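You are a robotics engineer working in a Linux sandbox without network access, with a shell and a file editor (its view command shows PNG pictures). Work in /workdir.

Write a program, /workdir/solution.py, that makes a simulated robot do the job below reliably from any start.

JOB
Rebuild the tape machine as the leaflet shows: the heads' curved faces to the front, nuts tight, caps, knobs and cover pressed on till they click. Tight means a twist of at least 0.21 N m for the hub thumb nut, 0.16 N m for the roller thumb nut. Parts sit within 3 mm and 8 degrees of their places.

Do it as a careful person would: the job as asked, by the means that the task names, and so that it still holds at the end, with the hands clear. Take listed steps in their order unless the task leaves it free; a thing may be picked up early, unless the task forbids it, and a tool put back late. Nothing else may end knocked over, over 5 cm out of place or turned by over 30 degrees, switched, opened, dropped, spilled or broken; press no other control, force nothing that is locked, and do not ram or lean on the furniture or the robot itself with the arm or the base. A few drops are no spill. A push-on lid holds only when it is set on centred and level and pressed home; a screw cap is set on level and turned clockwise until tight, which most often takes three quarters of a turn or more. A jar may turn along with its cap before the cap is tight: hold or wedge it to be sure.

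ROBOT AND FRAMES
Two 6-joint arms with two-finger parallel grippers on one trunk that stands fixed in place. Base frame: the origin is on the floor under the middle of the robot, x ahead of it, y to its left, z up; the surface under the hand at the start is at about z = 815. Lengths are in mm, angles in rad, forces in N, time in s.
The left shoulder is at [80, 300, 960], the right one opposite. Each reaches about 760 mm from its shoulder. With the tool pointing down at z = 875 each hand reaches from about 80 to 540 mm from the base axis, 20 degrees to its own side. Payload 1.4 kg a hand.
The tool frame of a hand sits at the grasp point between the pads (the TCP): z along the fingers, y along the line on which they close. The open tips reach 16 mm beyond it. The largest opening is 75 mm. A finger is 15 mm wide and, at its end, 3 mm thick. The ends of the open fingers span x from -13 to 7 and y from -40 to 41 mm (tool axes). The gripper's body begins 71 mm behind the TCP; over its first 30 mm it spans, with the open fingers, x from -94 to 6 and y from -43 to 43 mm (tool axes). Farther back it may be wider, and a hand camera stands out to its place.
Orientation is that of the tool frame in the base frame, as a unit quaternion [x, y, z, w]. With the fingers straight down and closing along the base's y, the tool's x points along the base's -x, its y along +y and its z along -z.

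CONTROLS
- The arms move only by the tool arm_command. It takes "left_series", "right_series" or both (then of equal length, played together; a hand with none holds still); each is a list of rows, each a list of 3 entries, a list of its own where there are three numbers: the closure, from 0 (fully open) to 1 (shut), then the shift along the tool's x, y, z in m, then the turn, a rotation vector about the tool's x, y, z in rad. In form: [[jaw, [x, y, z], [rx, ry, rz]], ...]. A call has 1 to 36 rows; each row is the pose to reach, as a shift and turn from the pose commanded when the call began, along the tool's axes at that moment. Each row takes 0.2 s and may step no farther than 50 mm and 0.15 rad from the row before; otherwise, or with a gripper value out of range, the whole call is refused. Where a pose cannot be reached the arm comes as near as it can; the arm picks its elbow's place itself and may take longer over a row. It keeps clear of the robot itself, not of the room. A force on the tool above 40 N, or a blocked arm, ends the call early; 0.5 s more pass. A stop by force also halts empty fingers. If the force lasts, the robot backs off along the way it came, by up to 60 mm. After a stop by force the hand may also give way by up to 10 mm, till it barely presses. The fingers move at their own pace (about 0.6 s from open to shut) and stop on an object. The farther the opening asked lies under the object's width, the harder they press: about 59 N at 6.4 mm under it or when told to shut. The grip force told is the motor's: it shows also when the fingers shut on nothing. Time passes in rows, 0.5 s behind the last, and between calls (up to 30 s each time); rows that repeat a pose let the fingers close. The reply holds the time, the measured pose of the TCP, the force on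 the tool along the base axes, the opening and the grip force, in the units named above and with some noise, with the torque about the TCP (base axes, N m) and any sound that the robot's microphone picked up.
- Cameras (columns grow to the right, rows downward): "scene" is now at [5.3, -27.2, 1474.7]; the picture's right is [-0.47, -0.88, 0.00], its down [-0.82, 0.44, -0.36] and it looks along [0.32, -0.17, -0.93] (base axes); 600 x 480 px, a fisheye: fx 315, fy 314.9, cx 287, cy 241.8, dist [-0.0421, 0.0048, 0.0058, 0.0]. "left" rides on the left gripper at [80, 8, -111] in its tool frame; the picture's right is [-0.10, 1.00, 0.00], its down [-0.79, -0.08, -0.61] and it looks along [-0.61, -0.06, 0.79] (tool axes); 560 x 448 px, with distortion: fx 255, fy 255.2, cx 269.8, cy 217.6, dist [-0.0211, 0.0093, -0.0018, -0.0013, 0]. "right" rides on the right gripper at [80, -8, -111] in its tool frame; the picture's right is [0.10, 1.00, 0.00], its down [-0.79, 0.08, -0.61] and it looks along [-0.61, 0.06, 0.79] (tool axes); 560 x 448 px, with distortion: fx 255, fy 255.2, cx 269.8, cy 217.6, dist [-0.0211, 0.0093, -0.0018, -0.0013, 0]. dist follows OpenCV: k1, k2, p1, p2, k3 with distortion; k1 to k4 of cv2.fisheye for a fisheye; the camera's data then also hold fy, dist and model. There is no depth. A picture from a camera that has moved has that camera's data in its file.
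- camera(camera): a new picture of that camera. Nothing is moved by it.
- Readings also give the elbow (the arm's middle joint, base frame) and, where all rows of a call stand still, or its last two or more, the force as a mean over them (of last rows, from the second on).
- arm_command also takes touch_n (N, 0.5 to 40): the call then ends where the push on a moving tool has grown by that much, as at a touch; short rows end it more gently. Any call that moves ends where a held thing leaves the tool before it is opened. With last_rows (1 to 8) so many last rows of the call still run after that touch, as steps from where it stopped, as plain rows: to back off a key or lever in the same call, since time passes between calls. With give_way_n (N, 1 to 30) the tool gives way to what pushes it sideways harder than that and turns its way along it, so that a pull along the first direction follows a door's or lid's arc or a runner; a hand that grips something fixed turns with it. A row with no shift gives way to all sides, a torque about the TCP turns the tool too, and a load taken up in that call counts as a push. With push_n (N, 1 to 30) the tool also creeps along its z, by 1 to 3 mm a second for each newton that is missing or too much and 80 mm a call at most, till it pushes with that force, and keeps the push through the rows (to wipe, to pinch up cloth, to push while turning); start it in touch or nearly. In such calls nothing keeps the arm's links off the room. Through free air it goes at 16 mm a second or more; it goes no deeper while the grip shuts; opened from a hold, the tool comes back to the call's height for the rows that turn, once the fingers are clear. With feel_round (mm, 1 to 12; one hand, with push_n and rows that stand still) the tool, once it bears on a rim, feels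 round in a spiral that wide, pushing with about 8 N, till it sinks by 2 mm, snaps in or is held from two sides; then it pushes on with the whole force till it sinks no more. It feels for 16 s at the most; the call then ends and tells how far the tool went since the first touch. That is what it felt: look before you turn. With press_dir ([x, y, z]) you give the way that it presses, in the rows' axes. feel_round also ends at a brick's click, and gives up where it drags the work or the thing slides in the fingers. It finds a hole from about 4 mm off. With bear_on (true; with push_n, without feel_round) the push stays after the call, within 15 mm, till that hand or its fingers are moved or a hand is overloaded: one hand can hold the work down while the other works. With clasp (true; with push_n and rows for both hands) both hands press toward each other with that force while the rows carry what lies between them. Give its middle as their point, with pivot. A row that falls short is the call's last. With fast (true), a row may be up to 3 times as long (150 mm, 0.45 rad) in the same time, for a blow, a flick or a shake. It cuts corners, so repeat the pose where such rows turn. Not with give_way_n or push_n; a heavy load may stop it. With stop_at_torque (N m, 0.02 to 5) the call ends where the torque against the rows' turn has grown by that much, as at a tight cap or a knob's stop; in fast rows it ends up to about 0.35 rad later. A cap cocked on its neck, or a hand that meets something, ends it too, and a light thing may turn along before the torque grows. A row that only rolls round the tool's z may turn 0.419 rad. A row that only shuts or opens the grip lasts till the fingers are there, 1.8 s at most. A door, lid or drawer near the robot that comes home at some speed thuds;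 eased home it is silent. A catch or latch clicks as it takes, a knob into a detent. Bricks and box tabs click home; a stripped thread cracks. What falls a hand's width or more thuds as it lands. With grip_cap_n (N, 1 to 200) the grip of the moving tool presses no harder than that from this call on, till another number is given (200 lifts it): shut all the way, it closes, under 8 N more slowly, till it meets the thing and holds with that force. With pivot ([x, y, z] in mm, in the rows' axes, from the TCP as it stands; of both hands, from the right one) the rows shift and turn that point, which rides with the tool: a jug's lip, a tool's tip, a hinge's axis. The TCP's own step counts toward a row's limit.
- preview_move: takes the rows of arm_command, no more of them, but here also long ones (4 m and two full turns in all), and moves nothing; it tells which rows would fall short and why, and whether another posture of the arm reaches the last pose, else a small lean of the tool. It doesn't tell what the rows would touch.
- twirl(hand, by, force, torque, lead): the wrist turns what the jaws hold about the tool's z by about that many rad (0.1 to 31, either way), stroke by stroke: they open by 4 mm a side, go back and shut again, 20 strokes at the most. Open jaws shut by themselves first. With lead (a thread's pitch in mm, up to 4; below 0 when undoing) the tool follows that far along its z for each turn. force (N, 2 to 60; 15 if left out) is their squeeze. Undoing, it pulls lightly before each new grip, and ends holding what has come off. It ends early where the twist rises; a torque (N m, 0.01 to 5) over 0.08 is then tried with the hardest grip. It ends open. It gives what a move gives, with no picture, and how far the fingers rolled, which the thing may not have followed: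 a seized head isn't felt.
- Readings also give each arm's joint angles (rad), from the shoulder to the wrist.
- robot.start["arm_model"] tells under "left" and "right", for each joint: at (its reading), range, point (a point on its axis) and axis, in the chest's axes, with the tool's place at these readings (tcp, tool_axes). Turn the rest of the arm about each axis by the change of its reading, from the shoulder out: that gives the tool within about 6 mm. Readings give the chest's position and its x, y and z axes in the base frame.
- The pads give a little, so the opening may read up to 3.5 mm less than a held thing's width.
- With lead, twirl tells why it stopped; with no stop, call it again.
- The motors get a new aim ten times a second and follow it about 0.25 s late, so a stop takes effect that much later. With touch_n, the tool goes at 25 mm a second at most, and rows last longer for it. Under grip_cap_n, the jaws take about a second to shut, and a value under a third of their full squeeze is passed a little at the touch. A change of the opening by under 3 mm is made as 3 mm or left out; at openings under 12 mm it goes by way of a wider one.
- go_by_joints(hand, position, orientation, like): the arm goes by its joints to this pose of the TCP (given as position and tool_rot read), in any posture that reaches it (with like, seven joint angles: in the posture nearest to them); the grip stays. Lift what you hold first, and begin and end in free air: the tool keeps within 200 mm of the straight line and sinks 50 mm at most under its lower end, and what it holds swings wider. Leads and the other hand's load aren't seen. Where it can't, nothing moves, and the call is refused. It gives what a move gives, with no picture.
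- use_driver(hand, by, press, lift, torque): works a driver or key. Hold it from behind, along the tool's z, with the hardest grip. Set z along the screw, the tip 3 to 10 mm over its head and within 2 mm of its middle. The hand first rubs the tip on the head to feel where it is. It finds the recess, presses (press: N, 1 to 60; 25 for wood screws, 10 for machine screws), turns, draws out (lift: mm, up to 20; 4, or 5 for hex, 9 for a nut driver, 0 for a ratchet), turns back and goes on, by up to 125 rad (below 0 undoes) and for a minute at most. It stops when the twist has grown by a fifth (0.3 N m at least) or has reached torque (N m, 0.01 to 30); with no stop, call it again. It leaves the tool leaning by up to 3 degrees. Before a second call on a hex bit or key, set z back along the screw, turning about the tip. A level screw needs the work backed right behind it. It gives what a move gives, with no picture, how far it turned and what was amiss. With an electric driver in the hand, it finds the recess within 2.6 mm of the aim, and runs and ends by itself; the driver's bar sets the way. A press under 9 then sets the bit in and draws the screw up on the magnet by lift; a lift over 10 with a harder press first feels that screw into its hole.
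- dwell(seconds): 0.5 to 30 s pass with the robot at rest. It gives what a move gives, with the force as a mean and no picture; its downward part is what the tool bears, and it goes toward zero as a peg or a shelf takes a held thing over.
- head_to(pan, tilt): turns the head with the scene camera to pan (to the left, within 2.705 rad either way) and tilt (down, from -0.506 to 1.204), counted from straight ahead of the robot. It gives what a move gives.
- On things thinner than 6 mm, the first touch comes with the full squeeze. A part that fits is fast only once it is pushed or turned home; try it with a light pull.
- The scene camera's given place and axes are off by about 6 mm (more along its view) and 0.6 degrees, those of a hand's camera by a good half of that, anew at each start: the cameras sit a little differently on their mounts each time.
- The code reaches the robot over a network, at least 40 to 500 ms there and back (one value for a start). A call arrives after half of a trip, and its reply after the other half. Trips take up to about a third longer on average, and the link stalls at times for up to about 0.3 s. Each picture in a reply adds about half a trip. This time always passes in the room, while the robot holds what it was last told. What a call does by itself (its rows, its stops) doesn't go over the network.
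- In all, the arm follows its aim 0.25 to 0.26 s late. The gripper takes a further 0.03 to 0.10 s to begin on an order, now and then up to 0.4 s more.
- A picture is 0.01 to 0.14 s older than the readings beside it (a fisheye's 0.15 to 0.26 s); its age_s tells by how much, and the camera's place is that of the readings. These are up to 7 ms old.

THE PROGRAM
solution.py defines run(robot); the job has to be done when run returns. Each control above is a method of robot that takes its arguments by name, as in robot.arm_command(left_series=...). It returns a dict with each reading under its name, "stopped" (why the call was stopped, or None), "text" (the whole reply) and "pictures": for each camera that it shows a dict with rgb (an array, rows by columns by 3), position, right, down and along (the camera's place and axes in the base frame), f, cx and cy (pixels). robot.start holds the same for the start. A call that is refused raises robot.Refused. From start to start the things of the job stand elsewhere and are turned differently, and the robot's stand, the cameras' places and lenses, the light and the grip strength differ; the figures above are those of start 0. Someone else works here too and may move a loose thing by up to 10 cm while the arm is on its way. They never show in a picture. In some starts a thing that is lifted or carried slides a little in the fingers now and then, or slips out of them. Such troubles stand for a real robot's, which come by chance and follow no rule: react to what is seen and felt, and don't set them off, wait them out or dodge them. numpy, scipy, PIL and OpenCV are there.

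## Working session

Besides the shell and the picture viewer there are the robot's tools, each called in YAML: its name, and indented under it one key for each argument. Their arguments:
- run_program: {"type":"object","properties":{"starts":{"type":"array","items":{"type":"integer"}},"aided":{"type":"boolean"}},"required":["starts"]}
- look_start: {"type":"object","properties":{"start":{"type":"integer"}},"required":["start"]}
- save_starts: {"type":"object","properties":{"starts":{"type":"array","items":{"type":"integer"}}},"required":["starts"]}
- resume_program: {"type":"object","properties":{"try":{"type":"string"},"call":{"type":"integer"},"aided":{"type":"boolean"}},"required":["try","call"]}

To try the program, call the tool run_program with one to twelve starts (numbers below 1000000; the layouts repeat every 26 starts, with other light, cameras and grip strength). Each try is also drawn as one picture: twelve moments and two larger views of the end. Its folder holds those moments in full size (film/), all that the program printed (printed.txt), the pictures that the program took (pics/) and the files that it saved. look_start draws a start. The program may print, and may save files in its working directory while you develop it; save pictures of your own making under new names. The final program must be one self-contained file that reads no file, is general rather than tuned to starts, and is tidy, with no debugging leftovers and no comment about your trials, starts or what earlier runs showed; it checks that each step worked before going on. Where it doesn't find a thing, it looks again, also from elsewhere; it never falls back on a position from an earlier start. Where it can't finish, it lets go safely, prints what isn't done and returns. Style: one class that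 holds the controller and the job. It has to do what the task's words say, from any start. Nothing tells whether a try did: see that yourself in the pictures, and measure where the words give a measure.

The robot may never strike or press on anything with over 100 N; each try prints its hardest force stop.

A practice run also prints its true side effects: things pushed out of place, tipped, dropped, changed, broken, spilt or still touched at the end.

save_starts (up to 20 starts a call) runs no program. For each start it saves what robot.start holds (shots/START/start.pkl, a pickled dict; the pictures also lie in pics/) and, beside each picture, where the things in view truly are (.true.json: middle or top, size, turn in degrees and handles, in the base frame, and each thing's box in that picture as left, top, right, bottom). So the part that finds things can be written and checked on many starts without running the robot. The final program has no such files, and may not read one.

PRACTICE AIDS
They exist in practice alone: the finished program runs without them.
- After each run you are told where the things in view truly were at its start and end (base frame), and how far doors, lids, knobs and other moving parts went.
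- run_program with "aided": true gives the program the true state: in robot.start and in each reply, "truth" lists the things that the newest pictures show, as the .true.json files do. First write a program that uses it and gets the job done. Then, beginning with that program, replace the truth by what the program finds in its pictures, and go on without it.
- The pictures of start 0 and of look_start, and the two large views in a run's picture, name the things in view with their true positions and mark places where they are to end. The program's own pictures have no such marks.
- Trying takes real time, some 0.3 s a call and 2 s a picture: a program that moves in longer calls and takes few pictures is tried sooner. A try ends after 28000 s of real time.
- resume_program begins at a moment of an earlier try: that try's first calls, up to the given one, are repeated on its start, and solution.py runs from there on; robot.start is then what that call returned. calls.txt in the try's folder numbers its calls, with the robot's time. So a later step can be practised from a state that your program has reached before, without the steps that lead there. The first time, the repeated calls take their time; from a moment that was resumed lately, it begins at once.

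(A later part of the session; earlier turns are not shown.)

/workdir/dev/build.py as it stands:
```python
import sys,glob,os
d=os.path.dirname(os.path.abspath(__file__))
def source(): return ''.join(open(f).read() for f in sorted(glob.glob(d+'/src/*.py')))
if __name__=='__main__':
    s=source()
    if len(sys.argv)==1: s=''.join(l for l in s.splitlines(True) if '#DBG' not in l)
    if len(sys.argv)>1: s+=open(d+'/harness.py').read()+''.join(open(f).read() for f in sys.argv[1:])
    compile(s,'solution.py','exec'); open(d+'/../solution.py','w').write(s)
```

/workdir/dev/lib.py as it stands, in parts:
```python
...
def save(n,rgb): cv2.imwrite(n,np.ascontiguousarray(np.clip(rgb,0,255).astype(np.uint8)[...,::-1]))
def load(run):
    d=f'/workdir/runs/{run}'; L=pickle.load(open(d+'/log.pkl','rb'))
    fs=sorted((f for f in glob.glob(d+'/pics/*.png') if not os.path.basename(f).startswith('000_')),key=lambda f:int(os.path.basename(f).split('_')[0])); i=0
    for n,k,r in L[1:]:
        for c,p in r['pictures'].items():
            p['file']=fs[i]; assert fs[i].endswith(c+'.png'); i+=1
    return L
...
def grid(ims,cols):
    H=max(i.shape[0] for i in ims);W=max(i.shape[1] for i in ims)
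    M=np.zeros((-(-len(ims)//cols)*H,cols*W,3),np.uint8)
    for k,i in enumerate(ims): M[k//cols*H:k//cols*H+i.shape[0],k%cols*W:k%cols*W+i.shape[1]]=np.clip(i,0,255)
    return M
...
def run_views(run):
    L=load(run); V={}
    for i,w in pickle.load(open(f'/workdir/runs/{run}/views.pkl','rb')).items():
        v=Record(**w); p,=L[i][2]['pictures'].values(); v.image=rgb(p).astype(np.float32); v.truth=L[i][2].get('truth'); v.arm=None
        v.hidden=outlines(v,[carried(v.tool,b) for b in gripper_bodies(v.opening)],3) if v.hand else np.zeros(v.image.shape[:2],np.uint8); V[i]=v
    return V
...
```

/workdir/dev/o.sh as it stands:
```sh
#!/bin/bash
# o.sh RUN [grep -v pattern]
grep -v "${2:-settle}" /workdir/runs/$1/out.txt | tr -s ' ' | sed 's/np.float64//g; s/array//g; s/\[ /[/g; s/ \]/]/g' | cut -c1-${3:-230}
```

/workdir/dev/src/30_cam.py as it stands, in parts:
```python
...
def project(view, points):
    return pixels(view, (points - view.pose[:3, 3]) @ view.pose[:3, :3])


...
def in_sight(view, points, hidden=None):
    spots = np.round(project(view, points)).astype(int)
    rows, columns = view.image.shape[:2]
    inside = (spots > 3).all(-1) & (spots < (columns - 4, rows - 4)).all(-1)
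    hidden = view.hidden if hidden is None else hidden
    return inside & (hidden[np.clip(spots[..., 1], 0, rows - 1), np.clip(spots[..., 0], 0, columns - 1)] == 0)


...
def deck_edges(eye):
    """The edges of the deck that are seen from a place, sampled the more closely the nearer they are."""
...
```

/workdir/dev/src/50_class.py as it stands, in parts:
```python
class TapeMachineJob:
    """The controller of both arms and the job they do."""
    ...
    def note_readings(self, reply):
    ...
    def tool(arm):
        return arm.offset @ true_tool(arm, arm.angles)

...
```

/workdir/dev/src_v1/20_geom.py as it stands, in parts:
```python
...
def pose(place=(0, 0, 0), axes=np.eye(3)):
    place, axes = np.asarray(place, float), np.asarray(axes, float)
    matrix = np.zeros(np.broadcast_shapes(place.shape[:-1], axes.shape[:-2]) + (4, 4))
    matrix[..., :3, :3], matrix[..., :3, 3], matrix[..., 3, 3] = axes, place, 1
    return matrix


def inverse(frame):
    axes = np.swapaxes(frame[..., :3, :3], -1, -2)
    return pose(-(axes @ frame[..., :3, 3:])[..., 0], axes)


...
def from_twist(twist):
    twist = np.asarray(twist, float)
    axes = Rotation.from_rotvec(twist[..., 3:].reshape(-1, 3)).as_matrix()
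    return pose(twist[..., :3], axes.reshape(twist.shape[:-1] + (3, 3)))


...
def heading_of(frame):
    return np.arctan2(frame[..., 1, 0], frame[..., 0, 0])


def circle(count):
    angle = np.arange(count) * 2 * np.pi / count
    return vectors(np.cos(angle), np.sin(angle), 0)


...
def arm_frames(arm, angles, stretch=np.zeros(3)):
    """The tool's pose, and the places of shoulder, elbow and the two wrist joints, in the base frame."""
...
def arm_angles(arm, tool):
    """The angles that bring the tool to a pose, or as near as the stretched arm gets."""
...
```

```bash
cd /workdir/dev; python3 - <<'EOF'
import re,glob
for n in [0,1,3,4,5,7,8,11,12,13,14,15]:
    out=[];c=0;name=''
    for l in open(f'../runs/023_start{n}/out.txt'):
        if l.startswith('=='): c=0; m=re.match(r'== (\D+) ',l); name=m.group(1); p=re.search(r"pitch', np.float64\((.*?)\)",l); p=p and p.group(1)
        if l.startswith('  peck'): c+=1
        if l.startswith('  IN'): out.append(f"{''.join(w[:2] for w in name.split())}({p}){c}")
        if 'did not go onto' in l: out.append(f"{''.join(w[:2] for w in name.split())}({p})X")
    print(n,' '.join(out))
EOF
./o.sh 023_start0 'settle\|turn\|push' 150 | awk '/== reel table/{c++} c==1' | head -50
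```

```text
0 erhe(0.5)2 rehe(0.3)3 plhe(-0.1)2 piro(0.4)3 casl(0.6)3 rothnu(-0.1)2 heco(0.0)3 guro(0.4)2 guro(0.2)2 roca(0.0)2 roca(0.2)7 reta(0.5)X reta(0.6)10 reta(0.0)9 huad(0.3)28 huad(0.2)2 huthnu(-0.2)18 huthnu(-0.1)10 lekn(0.0)3 lekn(0.1)3
1 erhe(0.2)2 rehe(0.1)6 plhe(0.2)2 piro(0.0)5 casl(0.0)3 rothnu(0.0)4 heco(-0.1)3 guro(0.1)X guro(0.0)2 guro(0.0)X guro(0.0)2 roca(0.7)2 roca(0.5)2 reta(0.2)13 lekn(0.4)2 lekn(0.0)5
3 erhe(0.5)X erhe(0.2)2 rehe(0.7)21 rehe(0.3)4 plhe(0.4)6 piro(-0.2)9 casl(0.5)13 rothnu(0.1)4 heco(0.4)3 guro(0.5)X guro(0.1)X guro(0.1)5 guro(0.6)4 roca(0.4)X roca(0.1)2 roca(0.1)2 reta(0.4)3 reta(0.5)10 huad(0.5)5 huad(0.6)X huad(0.5)5
4 erhe(0.0)2 rehe(0.0)4 plhe(0.3)2 piro(0.5)2 casl(0.3)10 rothnu(0.1)2 heco(0.4)3 guro(0.2)17 guro(-0.2)3 roca(0.1)4 roca(0.0)3 reta(0.8)4 reta(0.4)6 huad(0.4)3 huad(0.5)X huad(0.2)2 huthnu(0.2)2
5 erhe(0.0)3 rehe(0.2)24 plhe(-0.4)3 piro(0.2)29 piro(0.0)2 casl(0.0)2 rothnu(0.2)3 heco(0.2)6 guro(0.4)4 reta(0.5)5 reta(0.3)4 huad(0.1)2 huad(0.0)9 huthnu(-0.3)2 huthnu(0.5)X huthnu(0.2)19
7 erhe(0.1)12 rehe(0.2)3 plhe(0.5)3 piro(0.1)2 casl(0.5)2 rothnu(0.1)X rothnu(0.0)3 heco(0.2)3 guro(0.0)3 guro(-0.2)2 roca(0.1)2 roca(0.3)12 reta(0.3)10 reta(0.6)X reta(0.3)2 huad(0.3)14 huad(0.7)X huad(0.3)2 huthnu(-0.5)2 huthnu(0.3)3 lekn(0.0)2
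8 erhe(0.0)3 rehe(0.1)2 plhe(0.3)2 piro(0.0)3 casl(0.4)X casl(0.1)3 rothnu(0.0)3 heco(0.2)2 guro(0.6)3 guro(-0.2)2 roca(0.1)3 roca(0.4)X roca(0.0)6 reta(0.4)X reta(0.3)2 reta(-0.3)2 huad(0.3)2 huad(0.3)16 huthnu(0.3)5 lekn(0.0)3
11 erhe(0.5)X erhe(0.0)3 rehe(0.0)2 plhe(0.2)3 casl(0.2)3 heco(0.2)3 guro(0.0)3 guro(0.4)4 roca(0.0)8 roca(0.0)2 reta(0.2)X reta(0.2)12 lekn(0.0)2
12 erhe(0.1)17 rehe(0.3)4 plhe(0.4)18 piro(0.6)X piro(-0.1)20 casl(0.5)6 rothnu(0.0)2 heco(-0.1)8 guro(-0.5)3 guro(0.8)2 roca(0.1)2 roca(0.0)X roca(0.0)X roca(0.0)4 reta(0.3)2 reta(0.3)2 huad(0.1)4 huad(0.5)2 huthnu(-0.2)3 huthnu(0.1)X huthnu(0.1)6
13 erhe(-0.3)5 rehe(0.1)4 plhe(-0.5)3 piro(0.1)6 casl(0.1)2 rothnu(0.1)5 heco(0.3)4 guro(0.2)3 guro(0.5)2 roca(0.1)4 roca(0.0)2 reta(0.4)16 reta(0.2)22 lekn(0.4)X lekn(0.2)2 lekn(0.0)3
14 erhe(0.0)5 rehe(0.2)3 plhe(0.2)4 piro(0.0)12 casl(0.3)10 rothnu(0.6)2 heco(0.2)2 guro(0.3)5 guro(0.0)3 roca(0.4)2 roca(0.1)2 reta(0.3)8 reta(0.6)X reta(0.2)2 lekn(0.2)5 lekn(0.0)2
15 erhe(0.1)2 rehe(0.2)3 plhe(0.4)6 piro(0.0)4 casl(-0.4)2 rothnu(0.0)X rothnu(0.0)5 heco(0.2)3 guro(0.0)2 guro(0.0)6 roca(0.1)4 roca(0.0)2 reta(0.4)4 reta(0.4)23 lekn(0.2)8 lekn(0.0)2
== reel table 703.5 293 [94. -434.] True ('right', (0.5), (1.9), 'pitch', (0.5), '')
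 measure 295 False [1.7 1.6 2.1] [-0.1 -1.2 -0.8 -0. -0.] 114 140
 measure 298 False [1.7 1.7 2.1] [0.6 0.4 0.3 0. -0.] 119 129
 down [-0.24 1.32 -2.54]
 grip 54.9 56.0 [0.73 0.46 1.69]
 held 301 True [-0.4 -0.1 -0.1] [-0.1 1.2 0. 0.1] 108 126
 peck [0.43 3.37] [0.15 1.29 40.73] 52.0
 held 304 True [-0.2 -0. 0.1] [0. 0.1 -0. 0.1] 112 126
 peck [-0.48 -3.37] [4.06 -3.97 50.53] 52.0
 peck [1.25 0.] [0.82 1.49 49.59] 50.5
 peck [1.25 -0.25] [2.93 -1. 50.66] 50.5
 peck [1. -0.25] [-0.14 0.14 48.89] 50.7
 peck [1.5 -0.25] [0.92 -0.26 49.8] 50.7
 peck [2. 0.25] [3.77 0.05 50.66] 50.7
 peck [2. 0.] [0.03 0.18 48.71] 50.7
 peck [2. 0.] [3.2 -0.28 50.37] 50.7
 held 314 True [0. 0. 0.] [0. 0.5 0. 0.] 109 127
 peck [2. 0.25] [3.73 -0.53 50.71] 50.7
 peck [2. 0.25] [2.61 0.07 50.83] 50.7
 peck [1.5 -0.75] [1.22 -0.31 51.03] 50.8
 peck [-1.5 0.] [-0.2 -0.19 50.8] 51.0
 peck [-1.75 0.] [-2.07 0.41 50.82] 51.0
 peck [1.25 -1.5] [0.42 -1.41 51.73] 51.0
 peck [-0.25 0.5] [-0.72 0.15 51.24] 51.7
 held 323 True [-0. -0. 0.] [-0. 0.6 0. 0.] 110 127
 peck [0. 0.5] [2.72 0.45 51.28] 51.7
 peck [0. 0.5] [0.12 0.25 50.96] 51.7
 peck [-0.25 0.75] [-0.38 0.98 51.86] 51.7
 peck [-0.5 -0.25] [-0.62 0.16 51.99] 51.9
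 peck [0.5 0.5] [0.34 0.34 52.19] 52.0
 peck [0.75 1.] [1.07 1.01 51.88] 52.2
 peck [0.25 1.25] [0.18 1.5 52.18] 52.2
 TROUBLE 785.7 the reel table did not go onto its post
 held 335 False [-0.2 -0. 0.2] [0.2 0.4 -0. 0.1] 101 127
```

```bash
cd /workdir/dev; cat > t43.py <<'EOF'
import re,numpy as np,pickle
np.set_printoptions(precision=1,suppress=True,linewidth=200)
def arrs(l): return [np.array([float(x) for x in a.split()]) for a in re.findall(r'\[([-0-9. e]+)\]',l)]
S=[]
for n in [0,1,3,4,5,7,8,11,12,13,14,15]:
    cur=None
    for l in open(f'../runs/023_start{n}/out.txt'):
        if l.startswith('=='): name=re.match(r'== (\D+) ',l).group(1); p=re.search(r"pitch', np.float64\((.*?)\)",l); cur=dict(n=n,name=name,pitch=p and float(p.group(1)),pecks=[],held=[],ok=None,home=[],after=[],hand='left' if "'left'" in l else 'right'); S.append(cur)
        if l.startswith('  held'): cur['held'].append((len(cur['pecks']),int(l.split()[1]),arrs(l),l.split()[-2:]))
        if l.startswith('  peck'): cur['pecks' if not cur['ok'] else 'after'].append((*arrs(l),float(l.split()[-1])))
        if l.startswith('  IN'): cur['ok']=True; cur['sight'],cur['across'],cur['middle'],_=arrs(l); cur['top']=float(l.split()[-1])
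        if l.startswith('  home'): cur['home'].append(arrs(l)[0])
        if 'did not go onto' in l: cur['ok']=False
S=[s for s in S if s['pecks']]; pickle.dump(S,open('pecks.pkl','wb'))
if __name__=='__main__':
  for s in S:
    if s['ok'] and len(s['pecks'])>=9:
        h=s['pecks'][-1][1]; top=max(p[1][2] for p in s['pecks'])
        print(s['n'],s['name'],s['pitch'],'hole',h[:2],'mid',s['middle'],'top',s['top'],'sight',s['sight'][:2],'|',' '.join(f"{p[1][0]-h[0]:.1f},{p[1][1]-h[1]:.1f},{p[1][2]-top:.1f}" for p in s['pecks'][:12]))
EOF
python3 t43.py | cut -c1-270
```

```text
0 reel table 0.6 hole [ 1.1 -1.2] mid [-0.8  1. ] top 1.57 sight [ 0.6 -0.7] | 5.0,-0.1,-2.8 0.7,-0.1,-4.3 -1.3,1.2,-2.9 0.3,-0.5,-4.5 -0.9,-0.1,-3.0 0.1,2.1,-3.0 -0.6,1.5,-2.7 0.3,-1.7,-3.3 -1.4,0.1,0.0 0.0,0.0,-3.9
0 reel table 0.0 hole [-0.4  0.5] mid [ 0.7 -0.1] top -1.62 sight [ 0.5 -0.1] | 2.9,1.3,-0.5 0.1,0.1,-2.8 2.9,-1.3,0.0 0.4,0.3,-1.4 0.5,-0.0,-1.9 1.4,-2.0,-0.6 0.3,-1.1,-0.6 1.1,-0.1,-1.1 0.0,0.0,-2.8
0 hub adaptor 0.3 hole [0.4 0.1] mid [-0.2 -0.1] top 0.37 sight [0.7 0.3] | 1.7,2.8,-1.8 0.6,-0.2,-1.5 1.2,1.1,-1.4 -1.0,0.2,-2.3 -0.3,0.3,-2.4 1.9,1.0,-1.5 0.0,-1.7,-1.6 -0.6,1.2,-2.7 0.8,-1.1,-1.3 -1.5,0.0,-1.1 -1.7,-0.4,-0.9 1.5,-1.1,-1.4
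0 hub thumb nut -0.2 hole [-0.1  1.4] mid [ 0.1 -0.6] top -1.97 sight [ 0.1 -0.3] | 4.4,-4.3,-0.3 0.4,-3.4,-0.1 -0.4,-1.9,-0.9 1.5,-2.0,-0.2 -0.2,-1.5,-0.5 0.4,-0.4,-0.8 0.5,-3.2,-0.1 -0.4,-2.8,0.0 0.3,-1.0,-0.6 -1.7,-0.8,-0.1 0.8,-1.3,-0.4 -0.7,-2.0,-1.1
0 hub thumb nut -0.1 hole [-0.8 -0.1] mid [ 0.2 -0.4] top -1.25 sight [ 0.2 -0.4] | 6.2,1.6,-0.3 0.9,-0.3,-0.1 2.0,-1.1,-0.2 0.7,0.7,-0.0 0.6,-1.1,0.0 2.3,0.8,-0.1 1.4,-2.7,-0.3 0.5,0.1,-0.2 3.1,-1.2,-0.4 0.0,0.0,-4.4
1 reel table 0.2 hole [1.9 0.3] mid [0.8 0.3] top -1.37 sight [0.6 0.3] | -1.4,2.6,-0.0 -1.4,0.2,-1.6 -0.8,-0.0,-1.7 -1.7,-0.8,-2.0 0.6,1.2,0.0 -3.4,-1.2,-0.3 0.2,0.1,-0.2 -1.8,0.5,-0.5 -2.2,-0.6,-0.1 0.2,-2.1,-0.1 -0.4,1.7,-0.1 -4.6,0.1,-0.1
3 record head 0.7 hole [ 0.5 -1. ] mid [ 0.5 -8.6] top 10.59 sight [-0.1  0.9] | -0.0,1.0,-11.6 -0.2,2.8,-11.8 -1.2,0.9,-11.3 -1.4,3.1,-11.7 -2.1,-2.5,-11.3 2.3,0.7,-11.5 0.1,0.5,-11.0 -2.0,1.7,-11.3 3.2,-0.3,-11.3 1.0,0.1,-11.6 -0.7,-1.0,-11.2 -0.7,0.4,-11.6
3 pinch roller -0.2 hole [-0.1  1.6] mid [-0.5  0.9] top -3.33 sight [-0.2  0.3] | -1.0,-4.0,-0.1 0.0,-0.6,0.0 -0.3,-0.6,-0.1 -0.9,-0.2,-0.1 -1.8,-2.5,-0.2 0.5,-1.3,-0.2 -1.1,-1.2,-0.4 -1.0,-1.1,-0.3 0.0,0.0,-4.1
3 capstan sleeve 0.5 hole [2.3 1. ] mid [ 0.2 -0.1] top -0.32 sight [ 0.8 -0.2] | 0.6,-1.4,-0.5 -1.4,-1.1,-0.5 -2.9,-1.5,-0.2 -1.8,-1.5,-0.1 -2.3,-0.3,-0.2 -0.5,-1.9,0.0 -3.1,-0.7,-0.1 -2.0,0.2,-0.5 -2.4,-2.8,-0.4 -2.6,-1.1,-0.6 -3.8,0.2,-0.8 -4.9,-0.4,-0.9
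3 reel table 0.5 hole [-0.7  0.6] mid [0.8 0.4] top -1.15 sight [0.8 0.4] | 6.7,3.0,-0.0 4.7,0.3,-0.1 4.1,0.1,-0.1 1.0,-1.3,0.0 0.4,0.0,-0.1 2.9,0.6,-0.1 2.1,-1.3,-0.2 1.7,-0.4,-0.7 4.2,2.8,-0.2 0.0,0.0,-6.8
4 capstan sleeve 0.3 hole [ 1.4 -1.2] mid [-0.5  0.2] top 0.85 sight [ 0.7 -0.2] | 1.7,2.2,-12.4 -1.4,-4.7,-3.0 0.4,1.1,-3.8 -0.4,1.1,-3.1 1.7,-1.1,-2.0 0.2,-0.3,-2.2 -1.6,1.3,-2.5 1.5,1.1,0.0 -2.1,2.0,-2.2 0.0,0.0,-2.5
4 guide roller 0.2 hole [0.7 0.9] mid [-1.1 -0.8] top 2.33 sight [0.5 0.4] | -1.4,1.1,-11.9 3.5,-4.1,-4.1 -1.2,-0.5,-4.1 -0.1,1.0,-4.9 1.4,0.3,-3.9 -0.0,-2.1,-4.2 -0.6,-0.2,-4.0 1.2,-2.1,-3.9 0.1,0.1,-4.0 3.9,1.0,-2.8 0.7,0.3,0.0 0.4,0.5,-1.6
5 record head 0.2 hole [4.8 0.3] mid [ 2.4 -0.3] top -4.1 sight [ 0.7 -0.1] | -6.5,1.6,-0.1 -2.7,-1.0,-0.1 -5.5,1.0,-0.1 -3.8,0.1,-0.1 -4.7,-0.9,-0.2 -4.7,0.0,0.0 -5.7,-0.7,-0.3 -4.9,-2.4,-0.2 -2.1,-2.5,-5.3 -0.7,-1.2,-5.4 -2.5,-0.3,-5.6 -1.7,-0.7,-5.6
5 pinch roller 0.2 hole [2.4 1.4] mid [1.  1.6] top -3.05 sight [0.4 0.6] | -3.6,-0.9,-0.2 -1.9,0.3,-0.3 0.7,-1.7,-0.5 -1.3,2.0,-0.5 -0.0,0.7,-0.2 -1.6,-0.2,-0.5 -1.8,-1.9,-0.6 -0.8,-0.3,-0.3 -0.6,2.0,-2.1 -0.9,-0.1,-0.5 -3.2,1.1,-0.7 -2.1,-1.5,-0.6
5 hub adaptor 0.0 hole [0.9 0.4] mid [-0. -0.] top -0.11 sight [-0.5 -0.3] | -0.4,-6.3,-0.3 0.6,-2.1,0.0 -1.7,1.1,-0.1 -0.7,-0.6,-0.4 -0.3,-1.6,-0.3 -0.9,-1.6,-0.2 -3.8,0.3,-0.3 -1.9,-1.2,-0.3 0.0,0.0,-4.9
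5 hub thumb nut 0.2 hole [0.3 0.5] mid [-0.  0.] top 0.23 sight [ 0.6 -0.4] | -0.3,-0.2,-0.6 1.8,-1.5,-0.3 -0.3,-1.7,-0.6 -1.1,-1.0,-0.5 0.6,-0.2,-0.7 -1.4,1.1,-0.3 -0.7,-1.4,-0.7 0.6,-1.3,-0.7 -1.6,-0.8,-0.5 -3.2,-0.1,-0.3 -0.5,1.5,-0.2 -0.0,0.0,-1.0
7 erase head 0.1 hole [-0.2 -0.3] mid [ 0.6 -0.1] top -1.04 sight [ 0.6 -0.1] | 1.2,3.2,-0.5 0.6,0.4,-0.3 1.8,-0.6,0.0 1.6,1.6,-1.0 -2.2,1.1,-0.3 2.0,-1.7,-0.2 -1.0,0.2,-0.3 2.3,-0.4,-0.3 1.0,-1.1,-0.5 -0.9,1.2,-0.8 1.5,0.6,-1.3 0.0,0.0,-2.9
7 roller cap 0.3 hole [1.4 0.6] mid [ 0.5 -0.3] top -0.84 sight [ 0.6 -0.4] | -0.1,1.0,-7.4 -1.9,-5.5,-0.4 -1.3,-1.9,0.0 -0.6,-0.4,-0.2 0.2,-0.6,-1.4 -1.5,-0.3,-0.1 -0.4,-2.9,-0.2 1.4,-1.7,-0.2 0.4,-0.6,-1.1 -1.6,-1.8,-0.2 -3.8,0.2,-0.1 0.0,0.0,-2.5
7 reel table 0.3 hole [1.6 0.1] mid [ 0.7 -0.4] top -1.12 sight [ 0.7 -0.3] | 0.3,0.5,-4.5 1.3,-1.9,-0.2 -0.3,-0.3,0.0 0.3,-0.1,-2.0 -0.4,-0.3,-0.7 -2.3,0.6,-0.3 -0.0,0.3,-1.6 -1.4,-0.8,-0.4 -1.1,-0.1,-1.6 0.0,0.0,-4.7
7 hub adaptor 0.3 hole [1.4 0.4] mid [ 0.6 -0.3] top -0.96 sight [ 0.7 -0.3] | 0.5,1.1,-6.6 -4.3,-5.2,-0.5 2.3,-1.9,-0.2 -0.4,-0.9,-0.1 -1.0,-1.0,-0.3 -0.8,-0.9,-0.2 1.6,-0.8,0.0 -1.6,0.6,-0.3 0.1,-3.0,-0.4 -1.0,-1.0,-2.2 -3.3,0.6,-0.4 -2.3,-0.1,-1.0
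8 hub adaptor 0.3 hole [0.5 1. ] mid [ 0.4 -0.1] top -0.69 sight [ 0.7 -0.2] | 1.8,-0.7,-0.3 -0.3,-1.8,-0.4 0.4,-0.3,-1.5 -0.3,-0.1,-1.4 0.6,-3.0,-0.1 -2.5,-0.8,-0.1 2.2,-1.8,-0.1 0.6,-1.8,-0.1 -0.4,-2.2,-0.1 -1.1,-0.4,-1.0 -1.4,-0.8,-0.6 -2.5,0.2,-0.1
11 reel table 0.2 hole [0.1 1.2] mid [0.6 0.3] top -1.03 sight [0.6 0.3] | -0.8,0.5,-8.5 2.1,-4.7,-0.0 0.1,-2.1,-0.1 0.7,-0.3,0.0 -0.2,-1.2,-0.4 1.8,-0.4,-0.1 0.8,-1.3,-0.0 -2.0,-1.3,-0.6 -0.1,-0.8,-0.6 2.0,0.5,-0.2 -1.7,-2.2,-0.2 0.0,0.0,-2.5
12 erase head 0.1 hole [ 1.4 -1.5] mid [-0.  -0.1] top -0.16 sight [-0.  -0.6] | -0.2,1.4,-9.2 -4.4,-0.3,-2.0 -0.8,-0.1,-2.1 -1.4,0.7,-1.7 -1.2,-0.5,-1.3 -2.4,2.1,-1.5 -3.2,-0.1,-1.8 -0.9,2.5,-1.8 -1.7,-1.7,-1.7 -1.4,1.6,-2.0 -2.4,-0.0,-2.2 1.5,1.3,-0.2
12 playback head 0.4 hole [0.6 0.3] mid [-0.5  0. ] top 0.66 sight [ 0.8 -0. ] | 0.8,1.3,-8.4 -1.6,-4.8,-0.6 0.3,-0.9,-0.2 -1.8,-0.0,-0.3 0.3,-0.1,0.0 -1.8,-0.2,-0.2 -0.7,-1.3,-0.3 -1.0,0.9,-0.6 1.7,-1.1,-0.2 -2.3,-1.7,-0.6 -4.4,0.3,-0.8 -2.8,-1.2,-0.3
12 pinch roller -0.1 hole [4.7 1.7] mid [1.8 1.1] top -5.37 sight [0.4 0.2] | -4.4,-0.3,-0.3 -2.2,0.3,-0.3 -3.6,-1.8,-0.3 -2.0,-0.2,0.0 -3.0,-1.1,-0.1 -2.7,0.2,-0.1 -2.3,-1.1,-0.2 -0.9,-0.2,-0.1 -3.4,1.1,-0.2 -4.2,-0.7,-0.2 -1.8,-1.4,-0.2 -4.9,-1.9,-0.3
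13 reel table 0.4 hole [-0.8 -2.8] mid [-2.5 -2.1] top 4.38 sight [0.6 0.5] | -0.1,5.0,-6.9 0.7,2.3,-5.6 2.4,4.1,-4.1 -0.5,4.6,-1.9 1.4,2.9,-1.8 0.4,2.1,-0.9 1.5,3.6,-1.5 3.0,6.0,0.0 -1.9,-0.7,-1.5 -0.7,2.2,-0.2 -1.4,1.1,-0.6 -3.3,0.5,-2.4
13 reel table 0.2 hole [-1.4 -0.8] mid [-8.   1.9] top 13.27 sight [ 0.7 -0.2] | 2.0,1.9,-23.8 3.5,-3.3,-14.1 0.2,0.7,-13.7 3.0,1.2,-12.3 2.4,2.9,-11.5 2.3,-1.3,-10.7 0.1,1.2,-9.8 1.2,0.8,-8.4 3.2,0.1,-8.1 1.4,1.6,-7.6 -0.4,1.1,-5.3 0.8,-0.4,-4.0
14 pinch roller 0.0 hole [0.4 1.9] mid [1.  0.9] top -2.99 sight [0.4 0.4] | -0.1,-1.6,0.0 0.9,-1.0,-0.4 0.4,-0.2,-0.1 2.2,-0.7,-0.2 0.3,-1.4,-0.3 1.4,0.2,-0.1 0.6,-1.8,-0.5 0.7,-1.8,-0.2 1.0,-3.8,-0.1 -2.2,-1.5,-0.5 -2.3,-2.5,-0.3 0.0,0.0,-4.7
14 capstan sleeve 0.3 hole [ 2.6 -0.4] mid [ 0.8 -0.3] top -1.2 sight [ 0.7 -0.2] | -0.1,1.0,-6.5 -2.5,-5.0,-0.8 -3.3,1.0,-1.3 -0.9,0.8,-0.9 -1.1,-1.1,-0.7 -0.7,-1.6,-0.8 -1.5,0.7,-0.7 -2.5,0.2,-0.1 -1.1,-0.4,0.0 0.0,0.0,-6.7
15 reel table 0.4 hole [ 2.1 -1. ] mid [-4.2  2.2] top 6.63 sight [ 0.7 -0.4] | -0.5,1.9,-9.6 2.3,-0.3,-7.4 -1.5,-0.3,-7.5 0.3,0.1,-7.2 -0.9,1.2,-7.3 0.2,-0.9,-7.6 -1.8,-0.2,-7.0 0.4,2.6,-6.8 -1.3,1.3,-6.4 -2.4,0.3,-5.3 -2.7,1.3,-5.1 -1.3,-0.1,-4.9
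```

```bash
cd /workdir/dev; cat > t44.py <<'EOF'
"""commanded and measured joints of every call"""
from lib import *
import lib
def calls(run):
    L=pickle.load(open(f'/workdir/runs/{run}/log.pkl','rb')); J=TapeMachineJob(Record(start=L[0][2])); out=[]
    for i,(n,k,r) in enumerate(L[1:],1):
        if 'left_position' not in r: continue
        before={h:a.angles for h,a in J.arms.items()}; J.note_readings(r)
        for h,a in J.arms.items():
            rows=k.get(h+'_series') if n=='arm_command' else None
            if rows:
                P=a.told@from_twist(np.array([np.r_[np.array(x[1])*1000,x[2]] for x in rows])); a.told=a.reading if r['stopped'] else P[-1]
                out.append(Record(i=i,hand=h,cmd=arm_angles(a,P),q0=before[h],q=a.angles,stopped=r['stopped'],jaw=rows[-1][0],force=a.force,moment=a.moment,t=r['time'],arm=a,opening=a.opening,short='out of reach' in r['text']))
    return out
if __name__=='__main__':
    import sys
    C=calls(sys.argv[1]); np.set_printoptions(precision=1)
    for c in C:
        if int(sys.argv[2])<=c.i<=int(sys.argv[3]):
            d=c.cmd[-1]-c.cmd[max(-len(c.cmd),-5)]
            print(c.i,c.hand[0],len(c.cmd),'lag',(c.cmd[-1]-c.q)*1000,'dq',(c.q-c.q0)*1000,'lastmove',d*1000,'xyz',(arm_frames(c.arm,c.cmd[-1])[0]-arm_frames(c.arm,c.q)[0])[:3,3],'F',c.force)
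EOF
python3 t44.py 023_start0 300 330 | tr -s ' '; ./o.sh 023_start13 'settle\|turn\|push' 150 | grep -n "== reel\|held" | sed -n 18,30p
```

```text
300 r 18 lag [ 0. -7.8 10.3 -17. -0.8 -6.2] dq [ 583.4 -849.1 873.8 -4.6 -18.5 -51.5] lastmove [ 167.1 -160.2 370. -185.8 -8.8 -14.4] xyz [1.1 0. 1.2] F [ 5.1 -1.2 0.4]
302 r 8 lag [ 2.2 -6.8 8.6 -16.9 7.1 -1.3] dq [ 9.1 19.1 77.5 -121.4 -15.2 -19.4] lastmove [ 0.1 24.4 36.4 -60.9 -0.1 -0.1] xyz [1.8 2. 1.5] F [-0.6 -0.4 0.5]
303 r 6 lag [ 1.9 -14.7 1.6 -12.1 5.6 -0.4] dq [ -4.5 -22.3 -38.7 71.1 3.9 3.3] lastmove [-4.7 -7.4 -9.8 17.1 2.3 4.1] xyz [3.4 1.4 6.4] F [ 7. 0.5 -1. ]
305 r 8 lag [ 0.5 -0.1 15.6 -19.5 9.6 -2.2] dq [-11.3 6. 26. -65.6 10. 19.1] lastmove [ 0.3 24.2 36.6 -60.8 -0.1 -0.3] xyz [-0.4 2. -3.2] F [ 0.5 -0.5 2.2]
306 r 8 lag [ -1.6 -4.2 10.7 -23.7 7.7 0.2] dq [ 12.4 -2.3 2.3 13.2 -3.3 -11.5] lastmove [ 0.2 16.6 25.2 -41.8 -0.1 -0.2] xyz [2.2 0.4 0.4] F [0.3 0.4 0.9]
307 r 8 lag [ 0. -4.5 13.2 -19.4 8.4 -1.5] dq [-5.4 1.9 -4.7 -3.7 1.2 5.1] lastmove [ 0.2 16.6 25.2 -41.8 -0.1 -0.2] xyz [ 0.6 1.4 -0.7] F [ 0. -1.1 0.5]
308 r 8 lag [ -0.1 -5.1 7.5 -17.4 5.6 -4.8] dq [ 1.3 -5.3 13.1 -3.4 2.2 2.2] lastmove [ 0.2 16.7 25.2 -41.9 -0.1 -0.2] xyz [2. 0.9 1.2] F [ 0.1 -0.5 -0.5]
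309 r 8 lag [ 0.2 -4.1 10.8 -23.8 6.7 -1.2] dq [ -0.7 4. -10. 8. -0.8 -3.2] lastmove [ 0.2 16.6 25.2 -41.8 -0.1 -0.2] xyz [2.3 1. 0.3] F [-1.1 -0.2 1. ]
310 r 8 lag [ 1.4 -3.5 10.7 -16.1 3.3 -3.6] dq [ 0.4 2.6 -4.1 -6.6 2.6 1. ] lastmove [ 0.2 16.5 25.2 -41.8 -0.1 -0.2] xyz [ 0.6 1.3 -0.6] F [ 0.8 -1. 1.1]
311 r 8 lag [ 1.3 -4.2 6.2 -19.1 3.7 -3.5] dq [-0.5 -4.2 11. 1.4 -0.1 0.5] lastmove [ 0.2 16.6 25.2 -41.9 -0.1 -0.2] xyz [2.7 1.1 1.4] F [-0.2 -1. 0.3]
312 r 8 lag [ 0.8 -4.2 11.8 -20.3 6.3 -1.6] dq [ 0.6 5.5 -13. 3. -2.6 -1.9] lastmove [ 0.2 16.5 25.2 -41.8 -0.1 -0.2] xyz [ 1.2 1.3 -0.3] F [ 2.7 -0.8 1.9]
313 r 6 lag [ -0.5 -18.7 0.6 -11.5 7.5 -0.7] dq [ 0.7 -19.3 -11.9 48.3 -1. -0.4] lastmove [ -0.4 -23. -5.1 28.2 0.2 0.4] xyz [3.7 0.7 8.3] F [-0.9 0.1 -1.8]
315 r 8 lag [ 3.2 -0.5 -0.4 -10.4 2.5 -3. ] dq [ -2. 17. 16.2 -55.8 5.2 -1.5] lastmove [ 0.3 16.4 25.2 -41.6 -0.1 -0.2] xyz [2.7 1.7 1.3] F [ 0.4 -0.8 1. ]
316 r 8 lag [ 3.1 -5.8 9.4 -21. 1.7 -6.8] dq [ 1.4 0.3 -3.2 9.2 0.1 2.7] lastmove [ 0.3 16.5 25.2 -41.7 -0.1 -0.2] xyz [2.3 1.7 1.2] F [-0.1 -0.3 0.5]
317 r 8 lag [ 1.9 -3.7 6.7 -19.9 2.3 -5.7] dq [-1.4 -5.4 6.6 -1.8 0.7 1.1] lastmove [ 0.3 16.5 25.2 -41.8 -0.1 -0.2] xyz [2.7 1.2 1.1] F [0.2 0.2 0.6]
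318 r 8 lag [ 0.2 -6.2 7. -13.7 8. -1.6] dq [ 2. -7.5 12.5 -8.8 -5.8 -4.4] lastmove [ 0.3 16.7 25.3 -42. -0.1 -0.2] xyz [1.4 1.4 1.4] F [ 0. -0.5 -0.8]
319 r 8 lag [ -0.9 -6.8 9.3 -19.3 8.8 -0.5] dq [ 1.3 -3.9 3.7 4.1 -0.9 -1.1] lastmove [ 0.3 16.7 25.3 -42.1 -0.1 -0.2] xyz [1.9 0.9 1.4] F [ 3.9 -0.7 0.7]
320 r 8 lag [ 0.5 -3.3 8.5 -22.5 5.4 -3.1] dq [ -5.5 8.4 -15.2 7.3 5.4 6.1] lastmove [ 0.3 16.5 25.3 -41.8 -0.1 -0.2] xyz [2.7 1. 0.6] F [-0.5 1. -0.2]
321 r 8 lag [ 1.3 -5.6 7.3 -21.1 5.8 -2. ] dq [ 4.1 -2.3 4.4 -0.1 -2.8 -5.4] lastmove [ 0.3 16.5 25.4 -41.9 -0.1 -0.2] xyz [2.9 1.3 1.8] F [-3.2 0. -0.2]
322 r 6 lag [ 2.3 -17.7 -0.8 -11. 3.7 -2.3] dq [ -1.7 -7.5 -29.8 47.5 2.4 1. ] lastmove [ -0.8 -11.9 -24.9 36.9 0.4 0.7] xyz [3.9 1.3 8.4] F [-0.4 0.1 -1.5]
324 r 8 lag [ 3.8 -6.3 6.8 -15.5 -1.2 -4.5] dq [ 1.6 16.7 18.8 -50. 0.3 0.4] lastmove [ 0.2 16.4 25.4 -41.8 -0.1 -0.1] xyz [1.9 1.5 1.8] F [ 5.3 -0.3 0.5]
325 r 8 lag [ 1.5 -4.6 3. -13.2 6.3 -2.2] dq [ 1.9 -8.7 13. -4.5 -7.3 -1.9] lastmove [ 0.2 16.5 25.4 -41.9 -0.1 -0.1] xyz [2.5 1.6 2.1] F [-0.4 0. -0.4]
326 r 8 lag [ 1.8 -2.7 4.4 -16.6 4.3 -2. ] dq [ 0.8 -3.3 0.4 3. 1.5 -1.3] lastmove [ 0.2 16.5 25.4 -41.9 -0.1 -0.1] xyz [2.7 1.3 1.2] F [0. 0. 0.2]
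327 r 8 lag [ 2. -4. 7.1 -20.3 1.1 -5.4] dq [-3.4 1. -2.8 4.1 4.8 6.3] lastmove [ 0.2 16.5 25.4 -41.9 -0.1 -0.1] xyz [2.7 1. 1.2] F [ 0.9 0.2 -0.2]
328 r 8 lag [ 2.6 -5.1 9.4 -23.7 1.4 -4. ] dq [ 0.9 4.5 -7.6 5.1 -1.1 -2.6] lastmove [ 0.2 16.4 25.4 -41.9 -0.1 -0.1] xyz [2.8 1.3 1.1] F [ 0. -0.3 -0.8]
329 r 8 lag [ 2.4 -5.7 7.3 -19. 1.5 -3.9] dq [ 2. 1.4 0.2 -3.4 -1. -1.7] lastmove [ 0.2 16.3 25.5 -41.8 -0.1 -0.1] xyz [2.5 1.2 1.7] F [ 0.1 0.2 -0.7]
330 r 8 lag [ 1.7 -4.3 6.6 -19.2 2.5 -1.3] dq [ 1.2 -4.1 4.3 -0.7 -1.2 -3. ] lastmove [ 0.2 16.4 25.5 -41.9 -0.1 -0.1] xyz [2.6 1. 1.4] F [-0.6 0. -0.2]
192: held 344 True [2.1 -0.2 -0.1] [-0.6 0.8 -0. -0.8] 105 136
201: held 354 True [0.4 0.2 -0.2] [0. 0.4 -0. -0.2] 112 136
209: held 363 True [0.5 0.1 -0.3] [-0. 0.1 -0. -0.3] 112 135
223:== reel table 866.6 380 [295. 263.] False ('left', (1.0), (9.5), 'pitch', (0.9), '')
228: held 389 False [0.1 -1. 0.5] [0.7 -0.2 0. -0.1] 94 119
229:== reel table 897.0 392 [107. 301.] True ('left', (0.2), (1.1), 'pitch', (0.2), '')
234: held 399 True [0.9 0. 0.6] [0.1 0.3 0. -0.] 135 151
236: held 402 True [-0.1 0. 0.1] [0.1 0.1 -0. 0.1] 137 151
245: held 412 True [0. -0. 0.] [-0. 0.2 -0. -0.] 136 151
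253: held 421 True [-0. 0. 0.1] [-0.1 0.2 0. 0.1] 130 151
272:== reel table 993.9 443 [149. 35.] True ('left', (7.8), (7.9), 'pitch', (0.3), 'blind')
312: held 550 True [1.4 -0.3 -0.4] [-0.2 -1. -0. -0.6] 61 71
321: held 560 True [0.4 -0. -0.3] [-0.1 -0.5 -0. -0.2] 63 71
```

```bash
cd /workdir/dev; ./o.sh 023_start1 'settle\|turn\|push\|peck' 170 | sed -n 14,32p; echo; ./o.sh 023_start13 'settle\|turn\|push\|peck' 170 | sed -n 20,30p;  echo; ./o.sh 023_start11 'settle\|turn\|push\|peck' 170 | sed -n 26,48p
```

```text
 down [-1.3 -1.29 -1.1]
 grip 22.1 23.0 [0.05 0.52 0.64]
 held 53 True [3.1 -0.5 -6.5] [0. 0.3 -0.2 -0.2] 93 105
 IN record head 6 sight [-0.01 0.6 -0.8] across [-1. 0.01] middle [-0.02 1.81] landed [1.19 3.57 -1.55] top -3.48
 home [0.32 -0.25 0.81] [0.6 -0.1 4.6]
 height 62 True 0.9 felt 0.8 [0.3 0.3] 84 105 T[1. 0. 0.] 0
== playback head 161.8 63 [66. 233.] True ('right', (6.2), (6.6), 'pitch', (0.2), 'blind')
 measure 64 True [0.5 0.2 0.4] [-0.4 0.3 -0.1 0.1 -0.] 92 115
 measure 67 True [0.1 0.1 0.1] [0. 0. 0. 0. 0.] 0 0
 TROUBLE 177.4 stopped in row 2 (right hand): the force on the tool passed its limit at 40 N (the readings are from after the stop); the commanded pose is now the measure
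== playback head 179.7 71 [67. 233.] True ('right', (6.3), (7.2), 'pitch', (0.3), 'blind')
 measure 72 True [0.1 0.1 0.2] [0.2 0.3 -0.1 0. -0.] 102 115
 measure 75 True [0.4 0.2 0.2] [0. 0. 0. 0. 0.] 0 0
 TROUBLE 199.0 stopped in row 3 (right hand): the force on the tool passed its limit at 40 N (the readings are from after the stop); the commanded pose is now the measure
== playback head 201.2 79 [72. 235.] False ('left', (0.5), (7.4), 'pitch', (0.7), '')
 measure 83 False [4.6 7.4 7.5] [0.2 -2.4 -1.2 0.4 -0.] 87 127
 changed playback head [82. 235.]
== playback head 230.5 84 [82. 235.] False ('left', (0.7), (7.7), 'pitch', (0.8), '')
 measure 85 False [4.8 7.9 8.] [-0.9 -5.4 -0.1 0.4 -0.] 87 127

 IN record head 4 sight [0.06 0.62 -0.78] across [-1. -0.] middle [0.1 1.01] landed [0.7 2.29 0.42] top -1.86
 home [0.16 -0.01 1.25] [0.5 0.1 4.2]
 height 61 True -0.0 felt 1.3 [0.3 0.3] 93 107 T[1. 0. 0.] 0
== playback head 130.6 62 [-97. 240.] True ('left', (3.3), (4.4), 'pitch', (-0.5), '')
 measure 63 False [0.1 0.5 1.1] [-0.7 0.8 0.3 -0. 0.] 91 105
 measure 66 True [0.1 0.4 0.8] [0.6 0.5 0.5 -0. 0.] 93 107
 down [0.52 -1.57 -1.82]
 grip 21.9 23.0 [0.93 -0.66 0.63]
 held 69 True [-1.5 0.2 0.3] [-0.5 -0.3 -2.4 0.3] 95 105
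 IN playback head 3 sight [0.06 0.1 -0.99] across [-1. 0.] middle [0.09 0.15] landed [0.98 1.02 0.23] top -1.86
 home [-0.06 -0.97 1.32] [-0.3 0.6 6.]

 measure 94 True [0.7 0.4 0.4] [-3.3 -4.1 -0.1 -0.5 -0.] 105 125
 measure 97 False [2. 1.5 1.2] [0.1 0.8 -0.4 -0. -0.] 91 105
 down [-0.85 0.81 -1.92]
 grip 22.1 23.0 [0.96 0.21 1.39]
 held 100 True [0.9 -0.3 -1.1] [-0.2 -0.7 -1.1 -0.8] 88 105
 IN record head 2 sight [-0.05 -0.54 -0.84] across [1. 0.] middle [-0.09 -0.88] landed [0.68 -0.55 2.44] top -1.94
 home [-0.01 -0.27 1.19] [2.5 -1.9 4.6]
 height 105 True 0.7 felt 1.2 [0.1 0.1] 94 105 T[1. 0. 0.] 0
== playback head 252.4 106 [-188. 232.] True ('right', (0.3), (1.0), 'pitch', (0.5), '')
 measure 110 False [6.1 5.6 5.9] [1.1 0.4 3.9 -0.4 0.] 96 111
 measure 112 False [6.4 5.9 6.1] [2. -1.1 0.2 -0. 0.] 90 105
 down [2.98 -3.79 -7.96]
 TROUBLE 273.9 the fingers did not come down round the playback head
== playback head 275.9 116 [-185. 231.] True ('left', (0.3), (0.4), 'pitch', (0.1), '')
 measure 120 True [0.7 0.4 0.4] [-0.1 -1.7 -0.1 -0.6 -0.] 84 111
 changed playback head [-181. 228.]
== playback head 290.9 121 [-181. 228.] True ('left', (0.4), (0.5), 'pitch', (0.0), '')
 measure 123 False [2. 1.4 1.] [-0.2 0.3 -0.5 0. -0.] 72 105
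 measure 126 False [2.6 1.5 1.] [0.2 0. -0.8 0. -0.] 71 105
 down [-0.65 0.52 -0.91]
 grip 22.1 23.0 [-0.35 0.21 -0.61]
 held 130 True [0.9 -0.3 -1.2] [0.3 -0.5 6.9 -0.1] 56 129
 TROUBLE 317.9 the playback head does not sit well in the fingers
```

```bash
cd /workdir/dev; ./o.sh 023_start13 'settle\|turn\|push\|peck' 170 | grep -B8 -A3 "49 N"; python3 t44.py 023_start1 65 70 | tr -s ' '; python3 - <<'EOF'
from lib import *
V=run_views('023_start1'); W=run_views('023_start11')
ims=[cv2.resize(V[i].image[::-1,::-1],None,fx=.7,fy=.7) for i in (64,67,83)]+[cv2.resize(W[i].image[::-1,::-1],None,fx=.7,fy=.7) for i in (110,112,130)]
save('m.png',grid(ims,3))
for i in (64,67): print(V[i].tool[:3,3],V[i].tool[:3,:3].round(2).tolist(),V[i].opening,[(n,p[:2,3],heading_of(p)) for n,p,s in V[i].parts if 'play' in n], V[i].deck[:3,3])
EOF
```

```text
 home [-0.06 -0.97 1.32] [-0.3 0.6 6.]
 height 75 True 0.4 felt 1.3 [0.5 0.] 100 105 T[2. 0. 0.] 0
== pinch roller 158.2 76 [-141. -72.] True ('right', (7.5), (8.4), 'pitch', (0.0), 'blind')
 measure 78 True [0.2 0.2 0.2] [0.2 0.4 -0.1 -0. -0.] 80 85
 measure 80 False [1.3 2.5 1.9] [0. 0. 0. 0. 0.] 0 0
 measure 83 False [1.9 2.9 1.5] [0. 0. 0. 0. 0.] 0 0
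 down [0.05 -0.98 -1.13]
 grip 33.8 36.0 [-0.44 -0.86 0.29]
 TROUBLE 190.9 stopped in row 10 (right hand): the force on the tool passed its limit at 49 N (the readings are from after the stop); the commanded pose is now the measur
 held 90 False [4.2 0. 2.] [-0.2 0.4 -0. -0.1] 55 114
== pinch roller 209.3 93 [2. -339.] True ('right', (0.2), (1.1), 'pitch', (0.1), '')
 measure 94 True [0.7 0.4 0.4] [0.2 0.4 -0.2 0. -0.] 100 114
65 r 13 lag [ -2.2 29.1 -20.6 30.9 3.7 1.8] dq [ -45.3 593.3 -880.7 777. 356.9 1407.5] lastmove [ -14.8 216.5 -316.6 247.7 94.1 326.8] xyz [ -5.7 -4. -10.6] F [ 2.2 1.8 -0.1]
66 r 3 lag [-0.7 -4. 35.1 -7.8 1.4 0.5] dq [ -3.7 60.1 -72.2 67.4 5.9 3.3] lastmove [ -1.3 17.4 -10.9 18.3 2.2 1.2] xyz [-4.8 -2.9 -7.3] F [ 4.1 2.7 -0.4]
68 r 13 lag [ -3.2 132.7 -287. 127.6 -1.9 0.5] dq [ 1.6 -3.6 68. -23.3 -3.4 -2.4] lastmove [-4. -2.9 0. -1.9 -4.9 -4.8] xyz [10.7 3.8 4.9] F [-6.8 -3.3 -0.5]
69 l 1 lag [-2.5 -1.2 -4.6 1.8 4.5 2. ] dq [ 0.5 -0. 0. -0. -0. 0.8] lastmove [0. 0. 0. 0. 0. 0.] xyz [0. 0.6 1.3] F [0.2 0.9 0.5]
70 r 1 lag [ -1.7 -10.8 21.3 -3.9 0.1 0.8] dq [ 0. -3.3 7. -3.7 -0. -0. ] lastmove [0. 0. 0. 0. 0. 0.] xyz [-1.6 -2. 0. ] F [10.2 5.3 1.3]
[ 57.   242.69  69.64] [[-0.77, -0.28, 0.57], [-0.24, 0.96, 0.15], [-0.59, -0.02, -0.81]] 74.5 [('playback head', array([ 66.25, 232.93]), np.float64(0.135372788459142))] [ 462.65 -286.    815.  ]
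[ 42.21 218.66 -30.28] [[0.14, -0.99, -0.07], [-0.97, -0.15, 0.18], [-0.19, 0.05, -0.98]] 36.6 [('playback head', array([ 66.84, 233.14]), np.float64(0.1406284390292334))] [ 462.65 -286.    815.  ]
```

View /workdir/dev/m.png

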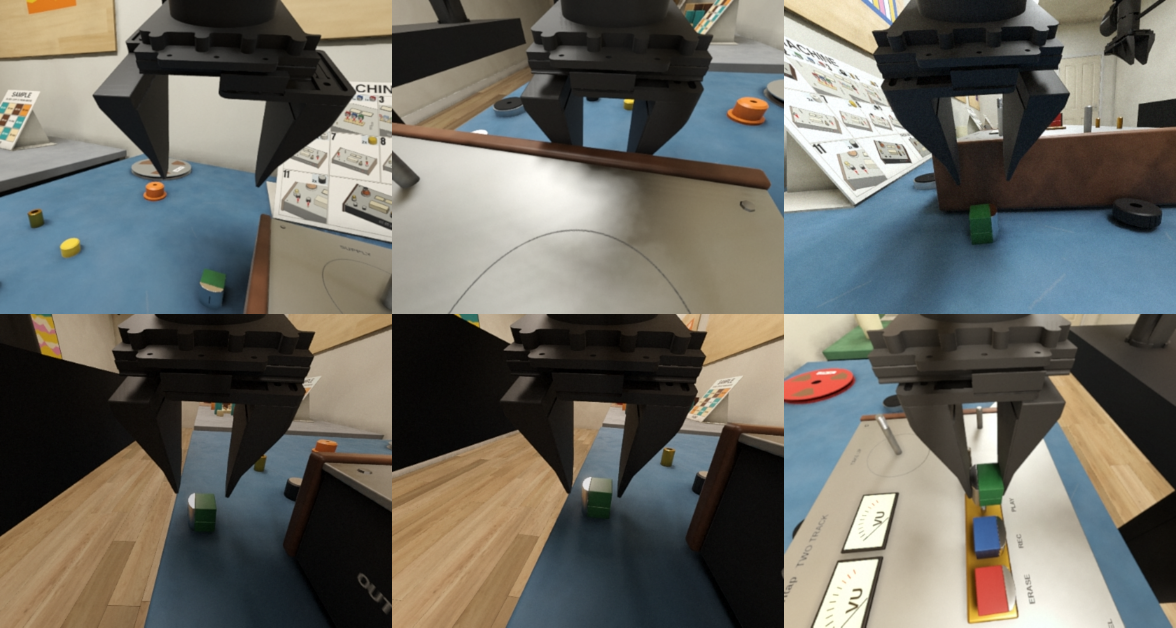

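```bash
cd /workdir/dev; python3 - <<'EOF'
from lib import *
V=run_views('023_start1'); L=load('023_start1')
ims=[]
for i in (67,75):
    v=V[i]; im=np.ascontiguousarray(v.image.astype(np.uint8)); e=deck_edges(v.pose[:3,3]); e=e[in_sight(v,e[:,:3])]
    for p in project(v,e[:,:3]): cv2.circle(im,tuple(np.round(p).astype(int)),1,(255,0,255),-1)
    ims.append(im[::-1,::-1]); print(i,v.angles,'tool',v.tool[:3,3],'told',(inverse(v.deck)@v.told)[:3,3],'cam',v.pose[:3,3])
for i in (62,64,72,83): v=V[i]; print(i,v.hand,v.located,v.angles,'cam-told',v.pose[:3,3]-(inverse(v.deck)@v.told)[:3,3])
for i in (65,66,68): print(L[i][2]['text'][:330].replace('\n',' '))
save('m.png',grid(ims,2))
EOF
```

```text
67 [ 0.53  1.27  0.3  -1.68  0.17  1.15] tool [ 42.21 218.66 -30.28] told [ 80.86 145.51  70.8 ] cam [ 64.18 119.43  64.52]
75 [ 0.5   1.26  0.31 -1.73  0.27  1.19] tool [ 53.05 228.65 -28.45] told [ 91.86 145.1   60.7 ] cam [ 77.08 121.89  56.82]
62 right True [ 0.14  0.39  1.55 -2.03  0.07  1.39] cam-told [ -6.54 -11.25  -3.92]
64 right True [ 0.57  0.63  1.18 -2.51 -0.19 -0.26] cam-told [ -5.47 -17.81  -4.51]
72 right True [ 0.64  0.4   1.39 -1.85 -0.62 -1.61] cam-told [ -4.16 -16.31  -3.96]
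83 left False [-0.51  1.11  0.67 -2.29 -0.53 -0.72] cam-told [-4.39 -8.72 -1.69]
time: 172.6 left_position: [90.0, 547.8, 993.8] left_tool_rot: [-0.663, 0.748, -0.003, 0.0] left_contact_force: [0.6, 0.6, 0.1] left_moment: [-0.01, 0.01, 0.0] left_gripper_width: 75.0 left_grip_force: 0.1 left_joint angles: [-1.452, 0.086, 0.0, 1.682, 1.377, 1.567, -0.002] left_elbow: [65.0, 342.0, 1222.9] right_position: [545.
time: 174.1 left_position: [90.0, 547.8, 993.8] left_tool_rot: [-0.663, 0.748, -0.003, 0.0] left_contact_force: [0.1, 1.9, -0.4] left_moment: [0.01, 0.0, 0.01] left_gripper_width: 75.0 left_grip_force: 0.2 left_joint angles: [-1.452, 0.086, 0.0, 1.682, 1.377, 1.567, -0.002] left_elbow: [65.0, 342.0, 1222.9] right_position: [538.
time: 177.4 left_position: [90.1, 547.8, 993.8] left_tool_rot: [-0.663, 0.749, -0.003, 0.0] left_contact_force: [1.1, 0.8, 0.3] left_moment: [-0.03, 0.02, 0.0] left_gripper_width: 75.0 left_grip_force: 0.0 left_joint angles: [-1.452, 0.086, 0.0, 1.682, 1.377, 1.567, -0.002] left_elbow: [65.0, 342.0, 1222.9] right_position: [529.
```

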